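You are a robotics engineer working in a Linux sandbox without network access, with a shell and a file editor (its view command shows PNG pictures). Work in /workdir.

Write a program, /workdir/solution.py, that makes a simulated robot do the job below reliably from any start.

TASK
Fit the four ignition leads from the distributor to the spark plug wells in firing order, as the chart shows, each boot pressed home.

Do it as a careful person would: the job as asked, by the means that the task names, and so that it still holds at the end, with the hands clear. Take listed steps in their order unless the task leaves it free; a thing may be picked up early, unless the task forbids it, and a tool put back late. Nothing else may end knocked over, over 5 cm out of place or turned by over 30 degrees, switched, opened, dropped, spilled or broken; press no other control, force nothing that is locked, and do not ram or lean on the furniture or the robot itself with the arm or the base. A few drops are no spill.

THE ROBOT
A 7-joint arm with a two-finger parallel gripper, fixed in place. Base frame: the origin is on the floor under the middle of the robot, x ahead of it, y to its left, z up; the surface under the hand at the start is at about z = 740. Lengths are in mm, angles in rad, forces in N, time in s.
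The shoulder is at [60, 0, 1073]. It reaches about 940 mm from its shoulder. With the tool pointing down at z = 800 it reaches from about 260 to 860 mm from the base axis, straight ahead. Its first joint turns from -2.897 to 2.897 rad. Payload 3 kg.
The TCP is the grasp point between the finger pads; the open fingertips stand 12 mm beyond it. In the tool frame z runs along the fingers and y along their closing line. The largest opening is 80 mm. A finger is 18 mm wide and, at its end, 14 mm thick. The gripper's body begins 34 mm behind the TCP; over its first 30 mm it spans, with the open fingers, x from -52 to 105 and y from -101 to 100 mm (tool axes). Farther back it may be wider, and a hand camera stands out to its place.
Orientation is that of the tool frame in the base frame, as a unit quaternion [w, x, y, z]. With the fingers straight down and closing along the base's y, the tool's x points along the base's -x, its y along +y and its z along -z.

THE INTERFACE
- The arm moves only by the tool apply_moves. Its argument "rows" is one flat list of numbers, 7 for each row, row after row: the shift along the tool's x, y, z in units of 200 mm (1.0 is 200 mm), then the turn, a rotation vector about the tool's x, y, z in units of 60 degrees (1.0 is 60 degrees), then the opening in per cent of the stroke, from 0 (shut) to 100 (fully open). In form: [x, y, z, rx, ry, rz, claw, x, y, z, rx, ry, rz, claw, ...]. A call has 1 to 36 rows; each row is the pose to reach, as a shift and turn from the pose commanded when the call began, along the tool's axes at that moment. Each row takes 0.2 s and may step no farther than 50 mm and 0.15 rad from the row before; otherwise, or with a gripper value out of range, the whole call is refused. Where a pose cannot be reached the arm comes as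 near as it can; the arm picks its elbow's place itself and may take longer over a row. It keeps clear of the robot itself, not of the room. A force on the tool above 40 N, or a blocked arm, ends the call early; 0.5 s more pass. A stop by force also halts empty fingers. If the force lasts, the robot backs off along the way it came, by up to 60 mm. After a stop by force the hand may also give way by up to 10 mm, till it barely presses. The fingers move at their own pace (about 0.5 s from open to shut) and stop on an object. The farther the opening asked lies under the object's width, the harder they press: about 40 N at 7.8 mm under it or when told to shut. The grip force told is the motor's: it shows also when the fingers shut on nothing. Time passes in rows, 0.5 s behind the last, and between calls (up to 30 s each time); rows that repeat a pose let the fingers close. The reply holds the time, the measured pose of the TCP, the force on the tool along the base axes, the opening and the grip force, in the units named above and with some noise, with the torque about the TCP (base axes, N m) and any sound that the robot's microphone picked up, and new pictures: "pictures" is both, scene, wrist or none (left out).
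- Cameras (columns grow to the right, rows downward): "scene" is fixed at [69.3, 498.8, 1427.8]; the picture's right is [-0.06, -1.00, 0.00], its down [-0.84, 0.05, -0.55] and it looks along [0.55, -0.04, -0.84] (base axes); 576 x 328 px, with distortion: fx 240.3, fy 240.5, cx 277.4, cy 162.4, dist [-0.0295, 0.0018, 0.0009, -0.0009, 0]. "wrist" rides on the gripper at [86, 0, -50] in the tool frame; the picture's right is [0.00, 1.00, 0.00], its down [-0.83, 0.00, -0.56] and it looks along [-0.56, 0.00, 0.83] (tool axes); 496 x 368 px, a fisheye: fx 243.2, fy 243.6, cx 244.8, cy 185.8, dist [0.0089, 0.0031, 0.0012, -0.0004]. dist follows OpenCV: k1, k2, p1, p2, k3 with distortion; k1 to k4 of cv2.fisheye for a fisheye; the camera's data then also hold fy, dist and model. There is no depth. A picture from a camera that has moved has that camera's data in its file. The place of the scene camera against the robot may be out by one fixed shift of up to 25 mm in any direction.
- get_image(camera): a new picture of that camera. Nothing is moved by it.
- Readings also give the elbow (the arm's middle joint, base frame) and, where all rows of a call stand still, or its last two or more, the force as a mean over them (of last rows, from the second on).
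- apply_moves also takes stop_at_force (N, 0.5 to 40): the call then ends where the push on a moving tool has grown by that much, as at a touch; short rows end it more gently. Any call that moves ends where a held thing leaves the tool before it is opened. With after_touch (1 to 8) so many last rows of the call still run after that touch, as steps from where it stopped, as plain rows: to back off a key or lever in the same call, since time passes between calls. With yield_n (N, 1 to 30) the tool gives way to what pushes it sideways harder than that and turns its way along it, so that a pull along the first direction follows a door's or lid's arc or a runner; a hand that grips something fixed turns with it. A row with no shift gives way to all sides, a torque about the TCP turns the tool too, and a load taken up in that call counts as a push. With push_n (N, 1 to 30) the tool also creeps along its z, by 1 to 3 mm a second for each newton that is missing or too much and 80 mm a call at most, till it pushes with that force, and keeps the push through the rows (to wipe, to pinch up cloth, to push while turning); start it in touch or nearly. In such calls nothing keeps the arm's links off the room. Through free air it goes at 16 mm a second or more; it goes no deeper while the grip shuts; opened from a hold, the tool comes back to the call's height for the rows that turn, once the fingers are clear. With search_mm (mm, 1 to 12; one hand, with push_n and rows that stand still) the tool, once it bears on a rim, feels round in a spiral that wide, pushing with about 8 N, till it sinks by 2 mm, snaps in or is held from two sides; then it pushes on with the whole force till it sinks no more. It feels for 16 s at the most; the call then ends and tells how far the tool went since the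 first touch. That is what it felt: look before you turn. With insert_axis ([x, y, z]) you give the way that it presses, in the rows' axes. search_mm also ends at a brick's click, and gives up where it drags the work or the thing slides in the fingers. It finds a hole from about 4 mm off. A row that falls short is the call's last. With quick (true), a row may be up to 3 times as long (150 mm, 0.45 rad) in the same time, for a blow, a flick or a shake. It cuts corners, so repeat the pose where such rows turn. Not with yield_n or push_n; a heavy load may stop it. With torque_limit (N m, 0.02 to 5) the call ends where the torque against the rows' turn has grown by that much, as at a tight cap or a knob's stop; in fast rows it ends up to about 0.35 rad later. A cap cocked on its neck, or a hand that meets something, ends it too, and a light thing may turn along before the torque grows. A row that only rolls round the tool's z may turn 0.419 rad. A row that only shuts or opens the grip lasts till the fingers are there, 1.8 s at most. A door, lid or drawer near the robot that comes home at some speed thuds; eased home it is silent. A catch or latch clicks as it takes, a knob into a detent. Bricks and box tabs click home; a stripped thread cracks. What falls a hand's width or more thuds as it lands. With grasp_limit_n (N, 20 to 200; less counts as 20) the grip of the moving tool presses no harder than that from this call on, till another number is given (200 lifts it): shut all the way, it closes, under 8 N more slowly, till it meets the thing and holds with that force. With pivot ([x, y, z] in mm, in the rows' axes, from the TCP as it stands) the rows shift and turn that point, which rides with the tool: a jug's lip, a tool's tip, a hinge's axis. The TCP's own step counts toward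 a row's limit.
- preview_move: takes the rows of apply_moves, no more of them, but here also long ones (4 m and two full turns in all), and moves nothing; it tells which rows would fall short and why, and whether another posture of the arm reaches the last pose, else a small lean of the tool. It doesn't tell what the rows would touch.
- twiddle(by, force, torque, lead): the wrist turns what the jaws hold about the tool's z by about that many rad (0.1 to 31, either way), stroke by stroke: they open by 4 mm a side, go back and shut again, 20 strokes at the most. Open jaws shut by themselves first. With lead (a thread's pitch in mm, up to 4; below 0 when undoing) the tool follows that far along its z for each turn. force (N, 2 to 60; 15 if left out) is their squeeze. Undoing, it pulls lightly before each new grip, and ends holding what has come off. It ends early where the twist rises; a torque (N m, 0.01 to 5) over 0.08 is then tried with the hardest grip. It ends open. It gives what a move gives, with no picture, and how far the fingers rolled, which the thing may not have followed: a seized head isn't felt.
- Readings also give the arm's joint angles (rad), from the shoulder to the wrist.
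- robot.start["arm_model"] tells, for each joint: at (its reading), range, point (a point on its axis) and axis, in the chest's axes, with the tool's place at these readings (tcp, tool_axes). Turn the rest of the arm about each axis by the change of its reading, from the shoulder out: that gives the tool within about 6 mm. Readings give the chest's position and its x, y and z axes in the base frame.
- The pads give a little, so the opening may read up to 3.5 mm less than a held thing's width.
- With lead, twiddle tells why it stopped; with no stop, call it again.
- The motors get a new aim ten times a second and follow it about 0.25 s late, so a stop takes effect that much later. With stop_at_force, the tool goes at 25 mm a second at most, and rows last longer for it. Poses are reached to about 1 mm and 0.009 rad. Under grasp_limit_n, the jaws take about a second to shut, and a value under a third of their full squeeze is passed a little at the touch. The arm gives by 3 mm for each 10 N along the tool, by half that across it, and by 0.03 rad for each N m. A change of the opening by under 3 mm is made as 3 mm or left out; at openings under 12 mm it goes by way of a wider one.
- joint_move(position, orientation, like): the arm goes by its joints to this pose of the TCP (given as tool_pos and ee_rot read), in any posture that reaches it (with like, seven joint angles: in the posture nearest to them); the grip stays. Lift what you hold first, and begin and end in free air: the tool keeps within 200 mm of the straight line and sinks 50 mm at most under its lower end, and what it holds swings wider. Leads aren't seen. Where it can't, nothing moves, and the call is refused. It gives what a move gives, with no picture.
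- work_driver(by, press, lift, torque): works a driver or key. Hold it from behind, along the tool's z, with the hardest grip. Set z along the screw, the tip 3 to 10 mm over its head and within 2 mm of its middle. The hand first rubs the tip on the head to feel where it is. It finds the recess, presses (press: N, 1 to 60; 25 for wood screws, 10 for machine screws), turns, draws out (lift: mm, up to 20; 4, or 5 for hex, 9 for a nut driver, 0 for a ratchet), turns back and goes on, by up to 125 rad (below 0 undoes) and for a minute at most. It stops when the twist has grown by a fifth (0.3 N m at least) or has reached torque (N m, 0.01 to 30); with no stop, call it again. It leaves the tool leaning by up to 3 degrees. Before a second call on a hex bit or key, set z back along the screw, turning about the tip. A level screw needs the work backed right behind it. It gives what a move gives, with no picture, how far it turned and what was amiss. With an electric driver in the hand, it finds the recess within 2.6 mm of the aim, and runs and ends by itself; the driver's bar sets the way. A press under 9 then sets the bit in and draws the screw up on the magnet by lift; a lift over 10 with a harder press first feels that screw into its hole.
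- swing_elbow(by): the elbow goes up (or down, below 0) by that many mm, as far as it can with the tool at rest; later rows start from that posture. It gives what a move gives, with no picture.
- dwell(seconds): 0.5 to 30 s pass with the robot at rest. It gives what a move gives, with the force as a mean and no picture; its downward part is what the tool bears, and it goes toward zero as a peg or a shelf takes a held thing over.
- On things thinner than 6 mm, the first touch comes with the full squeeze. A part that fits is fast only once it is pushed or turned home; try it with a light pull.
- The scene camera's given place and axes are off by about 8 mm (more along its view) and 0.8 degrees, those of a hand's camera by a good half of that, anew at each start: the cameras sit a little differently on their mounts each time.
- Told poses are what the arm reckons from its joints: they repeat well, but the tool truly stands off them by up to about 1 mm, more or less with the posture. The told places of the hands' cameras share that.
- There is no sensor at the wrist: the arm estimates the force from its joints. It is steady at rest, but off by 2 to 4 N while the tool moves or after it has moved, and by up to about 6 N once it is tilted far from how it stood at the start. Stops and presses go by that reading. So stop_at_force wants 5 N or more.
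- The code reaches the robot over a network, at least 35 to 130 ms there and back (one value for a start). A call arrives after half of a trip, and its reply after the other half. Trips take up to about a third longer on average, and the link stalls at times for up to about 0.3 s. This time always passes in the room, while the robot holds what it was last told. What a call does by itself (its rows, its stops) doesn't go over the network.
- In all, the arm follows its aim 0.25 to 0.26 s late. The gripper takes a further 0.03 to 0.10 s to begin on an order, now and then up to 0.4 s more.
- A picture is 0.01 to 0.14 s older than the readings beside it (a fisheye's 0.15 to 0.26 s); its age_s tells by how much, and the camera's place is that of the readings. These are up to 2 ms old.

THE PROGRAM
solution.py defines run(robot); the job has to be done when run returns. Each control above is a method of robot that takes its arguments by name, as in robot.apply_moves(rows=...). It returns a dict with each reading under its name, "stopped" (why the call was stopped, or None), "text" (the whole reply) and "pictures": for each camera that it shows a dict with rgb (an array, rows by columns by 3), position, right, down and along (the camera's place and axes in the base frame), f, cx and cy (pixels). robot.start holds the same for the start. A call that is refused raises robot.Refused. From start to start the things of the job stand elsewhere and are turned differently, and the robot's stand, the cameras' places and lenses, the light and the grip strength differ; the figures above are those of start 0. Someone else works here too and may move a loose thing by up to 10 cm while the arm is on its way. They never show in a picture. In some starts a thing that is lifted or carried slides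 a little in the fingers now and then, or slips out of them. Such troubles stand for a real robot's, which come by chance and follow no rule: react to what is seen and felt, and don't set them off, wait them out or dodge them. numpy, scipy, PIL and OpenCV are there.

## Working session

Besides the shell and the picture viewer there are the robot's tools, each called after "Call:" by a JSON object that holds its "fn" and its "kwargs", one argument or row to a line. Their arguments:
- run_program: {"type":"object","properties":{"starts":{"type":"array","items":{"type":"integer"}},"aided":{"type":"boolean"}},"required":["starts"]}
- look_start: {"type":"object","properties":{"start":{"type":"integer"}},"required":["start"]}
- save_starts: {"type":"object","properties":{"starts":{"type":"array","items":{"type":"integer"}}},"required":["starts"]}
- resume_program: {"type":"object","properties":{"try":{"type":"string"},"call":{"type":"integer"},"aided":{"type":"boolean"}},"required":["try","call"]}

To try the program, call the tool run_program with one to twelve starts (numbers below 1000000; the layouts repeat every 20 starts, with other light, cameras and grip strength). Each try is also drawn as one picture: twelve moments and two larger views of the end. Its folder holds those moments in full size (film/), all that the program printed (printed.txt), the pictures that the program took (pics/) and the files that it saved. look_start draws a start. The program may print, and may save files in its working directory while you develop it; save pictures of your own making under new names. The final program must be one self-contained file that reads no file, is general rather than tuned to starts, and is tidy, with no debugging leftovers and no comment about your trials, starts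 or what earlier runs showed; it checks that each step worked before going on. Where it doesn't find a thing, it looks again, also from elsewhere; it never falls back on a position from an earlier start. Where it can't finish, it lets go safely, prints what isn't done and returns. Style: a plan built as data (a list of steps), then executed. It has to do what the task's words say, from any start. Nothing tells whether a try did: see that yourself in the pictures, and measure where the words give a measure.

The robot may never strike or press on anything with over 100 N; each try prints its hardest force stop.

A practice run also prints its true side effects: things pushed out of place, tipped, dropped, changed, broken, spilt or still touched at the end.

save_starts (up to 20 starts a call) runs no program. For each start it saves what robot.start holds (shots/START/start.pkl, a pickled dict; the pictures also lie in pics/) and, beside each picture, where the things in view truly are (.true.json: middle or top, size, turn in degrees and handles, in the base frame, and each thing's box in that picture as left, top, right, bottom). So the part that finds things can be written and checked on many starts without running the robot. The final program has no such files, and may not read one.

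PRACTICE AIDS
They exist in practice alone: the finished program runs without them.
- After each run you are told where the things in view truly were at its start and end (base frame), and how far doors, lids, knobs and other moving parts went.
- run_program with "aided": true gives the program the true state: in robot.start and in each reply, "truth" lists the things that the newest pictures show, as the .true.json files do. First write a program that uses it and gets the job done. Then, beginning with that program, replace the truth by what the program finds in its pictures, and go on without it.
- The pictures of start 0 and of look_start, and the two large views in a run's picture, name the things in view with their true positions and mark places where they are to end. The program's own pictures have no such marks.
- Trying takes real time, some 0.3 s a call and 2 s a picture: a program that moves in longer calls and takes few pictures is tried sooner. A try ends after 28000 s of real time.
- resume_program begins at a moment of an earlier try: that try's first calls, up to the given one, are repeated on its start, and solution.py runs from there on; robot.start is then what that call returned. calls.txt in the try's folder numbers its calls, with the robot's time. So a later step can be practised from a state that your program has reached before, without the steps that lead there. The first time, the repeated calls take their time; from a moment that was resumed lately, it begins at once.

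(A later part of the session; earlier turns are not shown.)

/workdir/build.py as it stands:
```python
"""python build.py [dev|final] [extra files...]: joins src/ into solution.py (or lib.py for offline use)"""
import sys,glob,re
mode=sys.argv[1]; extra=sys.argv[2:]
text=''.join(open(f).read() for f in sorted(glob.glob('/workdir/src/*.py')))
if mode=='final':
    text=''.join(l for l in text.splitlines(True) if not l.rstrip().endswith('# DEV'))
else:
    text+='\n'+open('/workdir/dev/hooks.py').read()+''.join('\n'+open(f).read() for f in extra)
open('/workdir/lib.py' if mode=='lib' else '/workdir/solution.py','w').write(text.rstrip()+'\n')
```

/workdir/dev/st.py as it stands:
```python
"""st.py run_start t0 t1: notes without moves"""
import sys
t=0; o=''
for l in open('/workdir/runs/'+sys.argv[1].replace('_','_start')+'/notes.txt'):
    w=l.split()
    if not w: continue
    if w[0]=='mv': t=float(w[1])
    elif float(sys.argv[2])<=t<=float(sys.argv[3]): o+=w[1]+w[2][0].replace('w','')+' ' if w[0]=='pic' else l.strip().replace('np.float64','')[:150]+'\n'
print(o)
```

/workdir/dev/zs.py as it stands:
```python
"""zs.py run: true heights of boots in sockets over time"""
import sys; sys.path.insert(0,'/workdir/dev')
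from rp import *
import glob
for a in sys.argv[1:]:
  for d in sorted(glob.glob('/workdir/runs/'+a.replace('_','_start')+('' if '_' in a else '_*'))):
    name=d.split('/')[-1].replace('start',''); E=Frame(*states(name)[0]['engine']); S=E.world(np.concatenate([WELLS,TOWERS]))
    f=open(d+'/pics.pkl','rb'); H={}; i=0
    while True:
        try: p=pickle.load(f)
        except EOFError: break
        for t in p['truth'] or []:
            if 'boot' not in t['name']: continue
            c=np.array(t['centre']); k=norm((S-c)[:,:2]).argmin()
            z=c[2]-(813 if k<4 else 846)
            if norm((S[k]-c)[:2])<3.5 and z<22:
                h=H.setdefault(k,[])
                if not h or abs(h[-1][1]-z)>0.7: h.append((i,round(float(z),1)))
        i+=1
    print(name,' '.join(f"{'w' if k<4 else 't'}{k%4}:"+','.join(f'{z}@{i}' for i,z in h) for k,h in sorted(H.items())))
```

Call:
{"fn": "run_program", "kwargs": {
  "starts": [140,141,144,147,151,152,142,145,146,148,150,153],
  "aided": true
}}

```text
start 140: the program ran to its end; ended at 1281 s after 542 calls; force stops 0; side effects: none; picture: runs/030_start140/film.png
truly, at the start (base frame, mm): ignition lead middle [193.0, 645.0, 744.0]; spark plug boot middle [80.0, 620.0, 749.0], turned -66.0 degrees; distributor boot middle [105.0, 581.0, 748.0], turned -67.0 degrees; ignition lead middle [165.0, 548.0, 744.0]; spark plug boot middle [55.0, 512.0, 749.0], turned -60.0 degrees; distributor boot middle [83.0, 475.0, 748.0], turned -60.0 degrees; ignition lead middle [439.0, 231.0, 789.0]; spark plug boot middle [376.0, 167.0, 750.0], turned -38.0 degrees; distributor boot middle [416.0, 143.0, 748.0], turned -38.0 degrees; ignition lead middle [591.0, 43.0, 744.0]; spark plug boot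 middle [476.0, 47.0, 749.0], turned -81.0 degrees; distributor boot middle [490.0, 3.0, 748.0], turned -81.0 degrees
truly, at the end (base frame, mm): ignition lead middle [372.0, 389.0, 930.0]; spark plug boot middle [379.0, 335.0, 813.0], turned -28.0 degrees; distributor boot middle [405.0, 448.0, 846.0], turned 52.0 degrees; ignition lead middle [432.0, 368.0, 925.0]; spark plug boot middle [437.0, 277.0, 813.0], turned 112.0 degrees; distributor boot middle [433.0, 476.0, 846.0], turned 110.0 degrees; ignition lead middle [372.0, 427.0, 917.0]; spark plug boot middle [321.0, 393.0, 813.0], turned -116.0 degrees; distributor boot middle [462.0, 448.0, 846.0], turned 3.0 degrees; ignition lead middle [351.0, 424.0, 927.0]; spark plug boot middle [263.0, 451.0, 813.0], turned -43.0 degrees; distributor boot middle [433.0, 419.0, 846.0], turned 17.0 degrees
All four leads are fitted.

start 141: the program ran to its end; ended at 996 s after 400 calls; force stops 0; side effects: none; picture: runs/030_start141/film.png
truly, at the start (base frame, mm): ignition lead middle [161.0, 797.0, 747.0]; spark plug boot middle [63.0, 737.0, 757.0], turned -49.0 degrees; distributor boot middle [94.0, 713.0, 749.0], turned -50.0 degrees; ignition lead middle [106.0, 744.0, 745.0]; spark plug boot middle [55.0, 642.0, 749.0], turned -14.0 degrees; ignition lead middle [513.0, 353.0, 744.0]; spark plug boot middle [439.0, 262.0, 749.0], turned -21.0 degrees; distributor boot middle [484.0, 252.0, 748.0], turned -21.0 degrees; ignition lead middle [680.0, 330.0, 744.0]; spark plug boot middle [627.0, 228.0, 749.0], turned -16.0 degrees; distributor boot middle [673.0, 222.0, 748.0], turned -16.0 degrees
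truly, at the end (base frame, mm): ignition lead middle [434.0, 531.0, 896.0]; spark plug boot middle [379.0, 477.0, 813.0], turned -76.0 degrees; distributor boot middle [405.0, 589.0, 846.0], turned 95.0 degrees; ignition lead middle [425.0, 512.0, 925.0]; spark plug boot middle [437.0, 419.0, 813.0], turned 75.0 degrees; distributor boot middle [433.0, 617.0, 846.0], turned 73.0 degrees; ignition lead middle [385.0, 575.0, 932.0]; spark plug boot middle [321.0, 535.0, 813.0], turned -55.0 degrees; distributor boot middle [462.0, 589.0, 846.0], turned 55.0 degrees; ignition lead middle [354.0, 610.0, 897.0]; spark plug boot middle [263.0, 593.0, 813.0], turned -31.0 degrees; distributor boot middle [434.0, 561.0, 846.0], turned 14.0 degrees
All four leads are fitted.

start 144: the program ran to its end; ended at 1141 s after 456 calls; force stops 0; side effects: none; picture: runs/030_start144/film.png
truly, at the start (base frame, mm): ignition lead middle [185.0, 728.0, 744.0]; spark plug boot middle [86.0, 668.0, 749.0], turned -48.0 degrees; distributor boot middle [122.0, 639.0, 748.0], turned -48.0 degrees; ignition lead middle [300.0, 634.0, 744.0]; spark plug boot middle [192.0, 620.0, 749.0], turned -82.0 degrees; distributor boot middle [205.0, 575.0, 748.0], turned -82.0 degrees; ignition lead middle [665.0, 289.0, 744.0]; spark plug boot middle [563.0, 236.0, 749.0], turned -51.0 degrees; distributor boot middle [597.0, 204.0, 748.0], turned -51.0 degrees; ignition lead middle [784.0, 253.0, 744.0]; spark plug boot middle [708.0, 166.0, 749.0], turned -30.0 degrees; distributor boot middle [751.0, 149.0, 748.0], turned -30.0 degrees
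truly, at the end (base frame, mm): ignition lead middle [536.0, 500.0, 906.0]; spark plug boot middle [485.0, 441.0, 814.0], turned -64.0 degrees; distributor boot middle [511.0, 554.0, 847.0], turned 48.0 degrees; ignition lead middle [464.0, 575.0, 885.0]; spark plug boot middle [369.0, 557.0, 813.0], turned -125.0 degrees; distributor boot middle [539.0, 525.0, 846.0], turned -116.0 degrees; ignition lead middle [486.0, 535.0, 931.0]; spark plug boot middle [427.0, 499.0, 813.0], turned -46.0 degrees; distributor boot middle [568.0, 553.0, 846.0], turned 35.0 degrees; ignition lead middle [534.0, 477.0, 925.0]; spark plug boot middle [543.0, 383.0, 813.0], turned 69.0 degrees; distributor boot middle [540.0, 582.0, 846.0], turned 29.0 degrees
All four leads are fitted.

start 147: the program ran to its end; ended at 1630 s after 687 calls; force stops 0; side effects: none; picture: runs/030_start147/film.png
truly, at the start (base frame, mm): ignition lead middle [176.0, 742.0, 744.0]; spark plug boot middle [87.0, 668.0, 749.0], turned -39.0 degrees; distributor boot middle [127.0, 644.0, 748.0], turned -39.0 degrees; ignition lead middle [209.0, 456.0, 790.0]; spark plug boot middle [119.0, 433.0, 750.0], turned -56.0 degrees; distributor boot middle [150.0, 398.0, 748.0], turned -58.0 degrees; ignition lead middle [484.0, 199.0, 744.0]; spark plug boot middle [400.0, 116.0, 749.0], turned -20.0 degrees; distributor boot middle [445.0, 107.0, 748.0], turned -20.0 degrees; ignition lead middle [677.0, 119.0, 744.0]; spark plug boot middle [567.0, 84.0, 749.0], turned -61.0 degrees; distributor boot middle [595.0, 47.0, 748.0], turned -61.0 degrees
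truly, at the end (base frame, mm): ignition lead middle [429.0, 368.0, 925.0]; spark plug boot middle [437.0, 277.0, 813.0], turned 107.0 degrees; distributor boot middle [434.0, 476.0, 846.0], turned 91.0 degrees; ignition lead middle [345.0, 389.0, 868.0]; spark plug boot middle [263.0, 451.0, 813.0], turned 18.0 degrees; distributor boot middle [433.0, 419.0, 846.0], turned -8.0 degrees; ignition lead middle [385.0, 460.0, 908.0]; spark plug boot middle [321.0, 393.0, 813.0], turned -87.0 degrees; distributor boot middle [462.0, 447.0, 846.0], turned -8.0 degrees; ignition lead middle [378.0, 389.0, 934.0]; spark plug boot middle [379.0, 335.0, 813.0], turned -25.0 degrees; distributor boot middle [405.0, 447.0, 846.0], turned 75.0 degrees
seat the fourth lead's plug boot: the boot is not home yet
seat the fourth lead's plug boot: the boot is not home yet
seat the fourth lead's plug boot: the boot is not home yet
All four leads are fitted.

start 151: the program ran to its end; ended at 2254 s after 909 calls; force stops 0; side effects: none; picture: runs/030_start151/film.png
truly, at the start (base frame, mm): ignition lead middle [159.0, 812.0, 744.0]; spark plug boot middle [44.0, 811.0, 749.0], turned -78.0 degrees; distributor boot middle [60.0, 767.0, 748.0], turned -78.0 degrees; ignition lead middle [254.0, 749.0, 744.0]; spark plug boot middle [161.0, 680.0, 749.0], turned -42.0 degrees; distributor boot middle [200.0, 654.0, 748.0], turned -42.0 degrees; ignition lead middle [684.0, 447.0, 744.0]; spark plug boot middle [591.0, 380.0, 749.0], turned -43.0 degrees; distributor boot middle [626.0, 356.0, 748.0], turned -46.0 degrees; ignition lead middle [648.0, 321.0, 744.0]; spark plug boot middle [551.0, 258.0, 749.0], turned -47.0 degrees; distributor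 boot middle [588.0, 230.0, 748.0], turned -45.0 degrees
truly, at the end (base frame, mm): ignition lead middle [413.0, 558.0, 934.0]; spark plug boot middle [414.0, 512.0, 813.0], turned 6.0 degrees; distributor boot middle [440.0, 624.0, 846.0], turned -145.0 degrees; ignition lead middle [484.0, 544.0, 879.0]; spark plug boot middle [472.0, 454.0, 813.0], turned 92.0 degrees; distributor boot middle [469.0, 652.0, 846.0], turned 31.0 degrees; ignition lead middle [415.0, 605.0, 931.0]; spark plug boot middle [356.0, 570.0, 814.0], turned -50.0 degrees; ignition lead middle [361.0, 631.0, 875.0]; spark plug boot middle [299.0, 628.0, 814.0], turned -28.0 degrees; distributor boot middle [468.0, 596.0, 846.0], turned -5.0 degrees
seat the second lead's plug boot: no lead comes to lie well
seat the second lead's plug boot: no loose lead is in sight
seat the second lead's plug boot: no loose lead is in sight
seat the third lead's plug boot: no loose lead is in sight
seat the third lead's plug boot: no loose lead is in sight
seat the third lead's plug boot: no loose lead is in sight
seat the third lead's distributor boot: the boot is not home yet
seat the third lead's distributor boot: the arm was stopped: stopped in row 1: the held thing left the tool; the commanded pose is now the measured one
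seat the third lead's distributor boot: the fingers did not close on the distributor boot alone
seat the third lead's distributor boot: the boot is not home yet
All four leads are fitted.

start 152: the program ran to its end; ended at 1524 s after 614 calls; force stops 0; side effects: none; picture: runs/030_start152/film.png
truly, at the start (base frame, mm): ignition lead middle [183.0, 780.0, 744.0]; spark plug boot middle [91.0, 710.0, 749.0], turned -42.0 degrees; distributor boot middle [130.0, 684.0, 748.0], turned -41.0 degrees; ignition lead middle [222.0, 712.0, 744.0]; spark plug boot middle [154.0, 618.0, 749.0], turned -24.0 degrees; distributor boot middle [199.0, 606.0, 748.0], turned -24.0 degrees; ignition lead middle [760.0, 364.0, 749.0]; spark plug boot middle [645.0, 353.0, 750.0], turned -74.0 degrees; distributor boot middle [664.0, 314.0, 749.0], turned -75.0 degrees; ignition lead middle [779.0, 355.0, 744.0]; spark plug boot middle [716.0, 253.0, 749.0], turned -21.0 degrees; distributor boot middle [784.0, 246.0, 748.0], turned -12.0 degrees
truly, at the end (base frame, mm): ignition lead middle [424.0, 613.0, 885.0]; spark plug boot middle [334.0, 593.0, 813.0], turned -50.0 degrees; distributor boot middle [504.0, 561.0, 846.0], turned -13.0 degrees; ignition lead middle [514.0, 535.0, 869.0]; spark plug boot middle [450.0, 477.0, 813.0], turned -67.0 degrees; distributor boot middle [476.0, 589.0, 846.0], turned 105.0 degrees; ignition lead middle [501.0, 513.0, 927.0]; spark plug boot middle [508.0, 419.0, 813.0], turned 82.0 degrees; distributor boot middle [504.0, 617.0, 846.0], turned 17.0 degrees; ignition lead middle [450.0, 577.0, 931.0]; spark plug boot middle [392.0, 535.0, 813.0], turned -53.0 degrees
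seat the third lead's distributor boot: something is in the fingers' way
seat the third lead's distributor boot: the boot is not home yet
seat the third lead's distributor boot: the boot is not home yet
seat the third lead's distributor boot: the boot is not home yet
All four leads are fitted.

start 142: the program ran to its end; ended at 1137 s after 478 calls; force stops 0; side effects: none; picture: runs/030_start142/film.png
truly, at the start (base frame, mm): ignition lead middle [600.0, 418.0, 744.0]; spark plug boot middle [489.0, 448.0, 749.0], turned -94.0 degrees; distributor boot middle [492.0, 402.0, 748.0], turned -94.0 degrees; ignition lead middle [686.0, 359.0, 744.0]; spark plug boot middle [579.0, 317.0, 749.0], turned -57.0 degrees; distributor boot middle [609.0, 282.0, 748.0], turned -57.0 degrees; ignition lead middle [505.0, -177.0, 751.0]; spark plug boot middle [402.0, -131.0, 749.0], turned -72.0 degrees; distributor boot middle [423.0, -172.0, 748.0], turned -72.0 degrees; ignition lead middle [576.0, -319.0, 744.0]; spark plug boot middle [461.0, -322.0, 749.0], turned -77.0 degrees; distributor boot middle [477.0, -365.0, 748.0], turned -77.0 degrees
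truly, at the end (base frame, mm): ignition lead middle [594.0, 28.0, 916.0]; spark plug boot middle [555.0, -31.0, 813.0], turned -80.0 degrees; distributor boot middle [653.0, 30.0, 846.0], turned 30.0 degrees; ignition lead middle [617.0, -46.0, 916.0]; spark plug boot middle [555.0, -113.0, 813.0], turned 40.0 degrees; ignition lead middle [642.0, 17.0, 895.0]; spark plug boot middle [555.0, 51.0, 813.0], turned -83.0 degrees; distributor boot middle [693.0, -10.0, 846.0], turned 3.0 degrees; ignition lead middle [597.0, 72.0, 928.0]; spark plug boot middle [555.0, 133.0, 813.0], turned -71.0 degrees; distributor boot middle [653.0, -9.0, 846.0], turned -130.0 degrees
All four leads are fitted.

start 145: the program ran to its end; ended at 1026 s after 425 calls; force stops 0; side effects: none; picture: runs/030_start145/film.png
truly, at the start (base frame, mm): ignition lead middle [129.0, 776.0, 744.0]; spark plug boot middle [23.0, 731.0, 749.0], turned -56.0 degrees; distributor boot middle [54.0, 697.0, 748.0], turned -56.0 degrees; ignition lead middle [140.0, 658.0, 744.0]; spark plug boot middle [34.0, 611.0, 749.0], turned -55.0 degrees; distributor boot middle [66.0, 578.0, 748.0], turned -55.0 degrees; ignition lead middle [480.0, 318.0, 744.0]; spark plug boot middle [415.0, 220.0, 749.0], turned -13.0 degrees; distributor boot middle [461.0, 217.0, 748.0], turned -13.0 degrees; ignition lead middle [657.0, 338.0, 744.0]; spark plug boot middle [559.0, 278.0, 749.0], turned -48.0 degrees; distributor boot middle [595.0, 249.0, 748.0], turned -48.0 degrees
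truly, at the end (base frame, mm): ignition lead middle [388.0, 476.0, 926.0]; spark plug boot middle [402.0, 383.0, 813.0], turned 98.0 degrees; distributor boot middle [398.0, 582.0, 846.0], turned 97.0 degrees; ignition lead middle [307.0, 553.0, 931.0]; spark plug boot middle [228.0, 557.0, 813.0], turned -23.0 degrees; distributor boot middle [398.0, 525.0, 846.0], turned 21.0 degrees; ignition lead middle [349.0, 542.0, 930.0]; spark plug boot middle [286.0, 499.0, 813.0], turned -60.0 degrees; distributor boot middle [426.0, 554.0, 846.0], turned 11.0 degrees; ignition lead middle [348.0, 499.0, 935.0]; spark plug boot middle [344.0, 441.0, 813.0], turned -28.0 degrees; distributor boot middle [370.0, 554.0, 846.0], turned 90.0 degrees
All four leads are fitted.

start 146: the program ran to its end; ended at 2537 s after 1087 calls; force stops 2, the hardest at 41 N; side effects: none; picture: runs/030_start146/film.png
truly, at the start (base frame, mm): ignition lead middle [605.0, 427.0, 744.0]; spark plug boot middle [511.0, 493.0, 749.0], turned -114.0 degrees; distributor boot middle [499.0, 449.0, 748.0], turned -114.0 degrees; ignition lead middle [676.0, 291.0, 744.0]; spark plug boot middle [564.0, 319.0, 749.0], turned -93.0 degrees; distributor boot middle [569.0, 273.0, 748.0], turned -93.0 degrees; ignition lead middle [518.0, -143.0, 752.0]; spark plug boot middle [406.0, -121.0, 749.0], turned -88.0 degrees; distributor boot middle [413.0, -167.0, 748.0], turned -89.0 degrees; ignition lead middle [566.0, -256.0, 744.0]; spark plug boot middle [451.0, -262.0, 749.0], turned -76.0 degrees; distributor boot middle [469.0, -305.0, 748.0], turned -76.0 degrees
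truly, at the end (base frame, mm): ignition lead middle [604.0, 122.0, 931.0]; spark plug boot middle [555.0, 183.0, 813.0], turned -72.0 degrees; distributor boot middle [653.0, 40.0, 846.0], turned -38.0 degrees; ignition lead middle [617.0, 3.0, 925.0]; spark plug boot middle [555.0, -63.0, 813.0], turned 68.0 degrees; distributor boot middle [693.0, 80.0, 846.0], turned 60.0 degrees; ignition lead middle [620.0, 88.0, 915.0]; spark plug boot middle [555.0, 101.0, 813.0], turned 112.0 degrees; distributor boot middle [692.0, 40.0, 846.0], turned -119.0 degrees; ignition lead middle [595.0, 67.0, 930.0]; spark plug boot middle [555.0, 19.0, 813.0], turned -85.0 degrees; distributor boot middle [653.0, 80.0, 846.0], turned -1.0 degrees
seat the third lead's distributor boot: the boot is not home yet
seat the third lead's distributor boot: the boot is not home yet
seat the third lead's distributor boot: the boot is not home yet
seat the third lead's distributor boot: the boot is not home yet
seat the third lead's distributor boot: something is in the fingers' way
seat the third lead's distributor boot: the boot is not home yet
seat the fourth lead's plug boot: the lead is no longer where it was
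seat the fourth lead's plug boot: the boot is not home yet
seat the fourth lead's distributor boot: the boot is not home yet
All four leads are fitted.

start 148: the program ran to its end; ended at 927 s after 398 calls; force stops 0; side effects: none; picture: runs/030_start148/film.png
truly, at the start (base frame, mm): ignition lead middle [114.0, 622.0, 744.0]; spark plug boot middle [18.0, 558.0, 749.0], turned -45.0 degrees; distributor boot middle [55.0, 530.0, 748.0], turned -45.0 degrees; ignition lead middle [194.0, 525.0, 744.0]; spark plug boot middle [92.0, 472.0, 749.0], turned -51.0 degrees; distributor boot middle [126.0, 440.0, 748.0], turned -51.0 degrees; ignition lead middle [671.0, 233.0, 744.0]; spark plug boot middle [555.0, 233.0, 749.0], turned -78.0 degrees; distributor boot middle [571.0, 189.0, 748.0], turned -78.0 degrees; ignition lead middle [658.0, 48.0, 744.0]; spark plug boot middle [546.0, 21.0, 749.0], turned -65.0 degrees; distributor boot middle [572.0, -18.0, 748.0], turned -65.0 degrees; firing order chart middle [515.0, 658.0, 873.0], turned -55.0 degrees
truly, at the end (base frame, mm): ignition lead middle [448.0, 379.0, 898.0]; spark plug boot middle [437.0, 277.0, 813.0], turned 111.0 degrees; distributor boot middle [434.0, 476.0, 846.0], turned -162.0 degrees; ignition lead middle [381.0, 423.0, 931.0]; spark plug boot middle [321.0, 393.0, 813.0], turned -54.0 degrees; distributor boot middle [462.0, 447.0, 846.0], turned 25.0 degrees; ignition lead middle [374.0, 392.0, 932.0]; spark plug boot middle [379.0, 335.0, 813.0], turned -21.0 degrees; distributor boot middle [405.0, 448.0, 846.0], turned 61.0 degrees; ignition lead middle [342.0, 437.0, 931.0]; spark plug boot middle [263.0, 451.0, 813.0], turned -53.0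 degrees; distributor boot middle [433.0, 419.0, 846.0], turned -18.0 degrees
All four leads are fitted.

start 150: the program ran to its end; ended at 1024 s after 405 calls; force stops 1, the hardest at 40 N; side effects: none; picture: runs/030_start150/film.png
truly, at the start (base frame, mm): ignition lead middle [196.0, 769.0, 744.0]; spark plug boot middle [125.0, 679.0, 749.0], turned -27.0 degrees; distributor boot middle [169.0, 664.0, 748.0], turned -27.0 degrees; ignition lead middle [203.0, 520.0, 744.0]; spark plug boot middle [115.0, 449.0, 749.0], turned -44.0 degrees; distributor boot middle [152.0, 421.0, 748.0], turned -44.0 degrees; ignition lead middle [529.0, 190.0, 744.0]; spark plug boot middle [421.0, 148.0, 749.0], turned -57.0 degrees; distributor boot middle [452.0, 113.0, 748.0], turned -57.0 degrees; ignition lead middle [675.0, 90.0, 744.0]; spark plug boot middle [561.0, 74.0, 749.0], turned -71.0 degrees; distributor boot middle [582.0, 33.0, 748.0], turned -71.0 degrees
truly, at the end (base frame, mm): ignition lead middle [416.0, 429.0, 933.0]; spark plug boot middle [414.0, 371.0, 813.0], turned -60.0 degrees; distributor boot middle [441.0, 483.0, 846.0], turned 49.0 degrees; ignition lead middle [465.0, 401.0, 924.0]; spark plug boot middle [472.0, 313.0, 813.0], turned 102.0 degrees; distributor boot middle [469.0, 511.0, 846.0], turned 91.0 degrees; ignition lead middle [415.0, 465.0, 930.0]; spark plug boot middle [357.0, 429.0, 813.0], turned -72.0 degrees; distributor boot middle [497.0, 483.0, 846.0], turned 19.0 degrees; ignition lead middle [377.0, 478.0, 931.0]; spark plug boot middle [299.0, 486.0, 813.0], turned -30.0 degrees; distributor boot middle [468.0, 455.0, 846.0], turned 14.0 degrees
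All four leads are fitted.

start 153: the program ran to its end; ended at 3783 s after 1608 calls; force stops 0; side effects: none; picture: runs/030_start153/film.png
truly, at the start (base frame, mm): ignition lead middle [548.0, 638.0, 744.0]; spark plug boot middle [447.0, 583.0, 749.0], turned -50.0 degrees; distributor boot middle [481.0, 552.0, 748.0], turned -51.0 degrees; ignition lead middle [530.0, 500.0, 744.0]; spark plug boot middle [424.0, 454.0, 749.0], turned -55.0 degrees; distributor boot middle [456.0, 420.0, 748.0], turned -55.0 degrees; ignition lead middle [532.0, -168.0, 744.0]; spark plug boot middle [449.0, -89.0, 749.0], turned -122.0 degrees; distributor boot middle [430.0, -131.0, 748.0], turned -122.0 degrees; ignition lead middle [549.0, -278.0, 744.0]; spark plug boot middle [469.0, -195.0, 749.0], turned -124.0 degrees; distributor boot middle [448.0, -237.0, 748.0], turned -124.0 degrees
truly, at the end (base frame, mm): ignition lead middle [568.0, 108.0, 926.0]; spark plug boot middle [505.0, 37.0, 813.0], turned 72.0 degrees; distributor boot middle [643.0, 180.0, 846.0], turned 27.0 degrees; ignition lead middle [580.0, 172.0, 934.0]; spark plug boot middle [505.0, 201.0, 813.0], turned -104.0 degrees; distributor boot middle [643.0, 140.0, 846.0], turned 22.0 degrees; ignition lead middle [596.0, 246.0, 888.0]; spark plug boot middle [505.0, 283.0, 813.0], turned -58.0 degrees; distributor boot middle [603.0, 140.0, 846.0], turned -27.0 degrees; ignition lead middle [556.0, 104.0, 860.0]; spark plug boot middle [505.0, 119.0, 813.0], turned -103.0 degrees; distributor boot middle [603.0, 180.0, 848.0], turned 144.0 degrees
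seat the first lead's distributor boot: the fingers did not close on the distributor boot alone
seat the second lead's distributor boot: the boot is not home yet
seat the second lead's distributor boot: the boot is not home yet
seat the second lead's distributor boot: the boot is not home yet
seat the second lead's distributor boot: the boot is not home yet
seat the third lead's distributor boot: the arm was stopped: stopped in row 16: the force on the tool changed by as much as was asked; the commanded pose now lies on the row's line, as far along as the tool got
seat the third lead's distributor boot: something is in the fingers' way
seat the third lead's distributor boot: the arm was stopped: stopped in row 12: the force on the tool changed by as much as was asked; the commanded pose now lies on the row's line, as far along as the tool got
seat the third lead's distributor boot: the boot is not home yet
seat the third lead's distributor boot: the fingers did not close on the cable alone
seat the third lead's distributor boot: the boot is not home yet
seat the third lead's distributor boot: the boot is not home yet
seat the third lead's distributor boot: the arm was stopped: stopped in row 23: the force on the tool changed by as much as was asked; the commanded pose now lies on the row's line, as far along as the tool got
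seat the third lead's distributor boot: the arm was stopped: stopped in row 13: the force on the tool changed by as much as was asked; the commanded pose now lies on the row's line, as far along as the tool got
seat the third lead's distributor boot: the boot is not home yet
seat the third lead's distributor boot: the boot is not home yet
seat the third lead's distributor boot: the boot is not home yet
seat the fourth lead's distributor boot: the boot is not home yet
seat the fourth lead's distributor boot: the boot is not home yet
seat the fourth lead's distributor boot: the boot is not home yet
check all boots: the boot is not home yet
check all boots: the boot is not home yet
All four leads are fitted.
```

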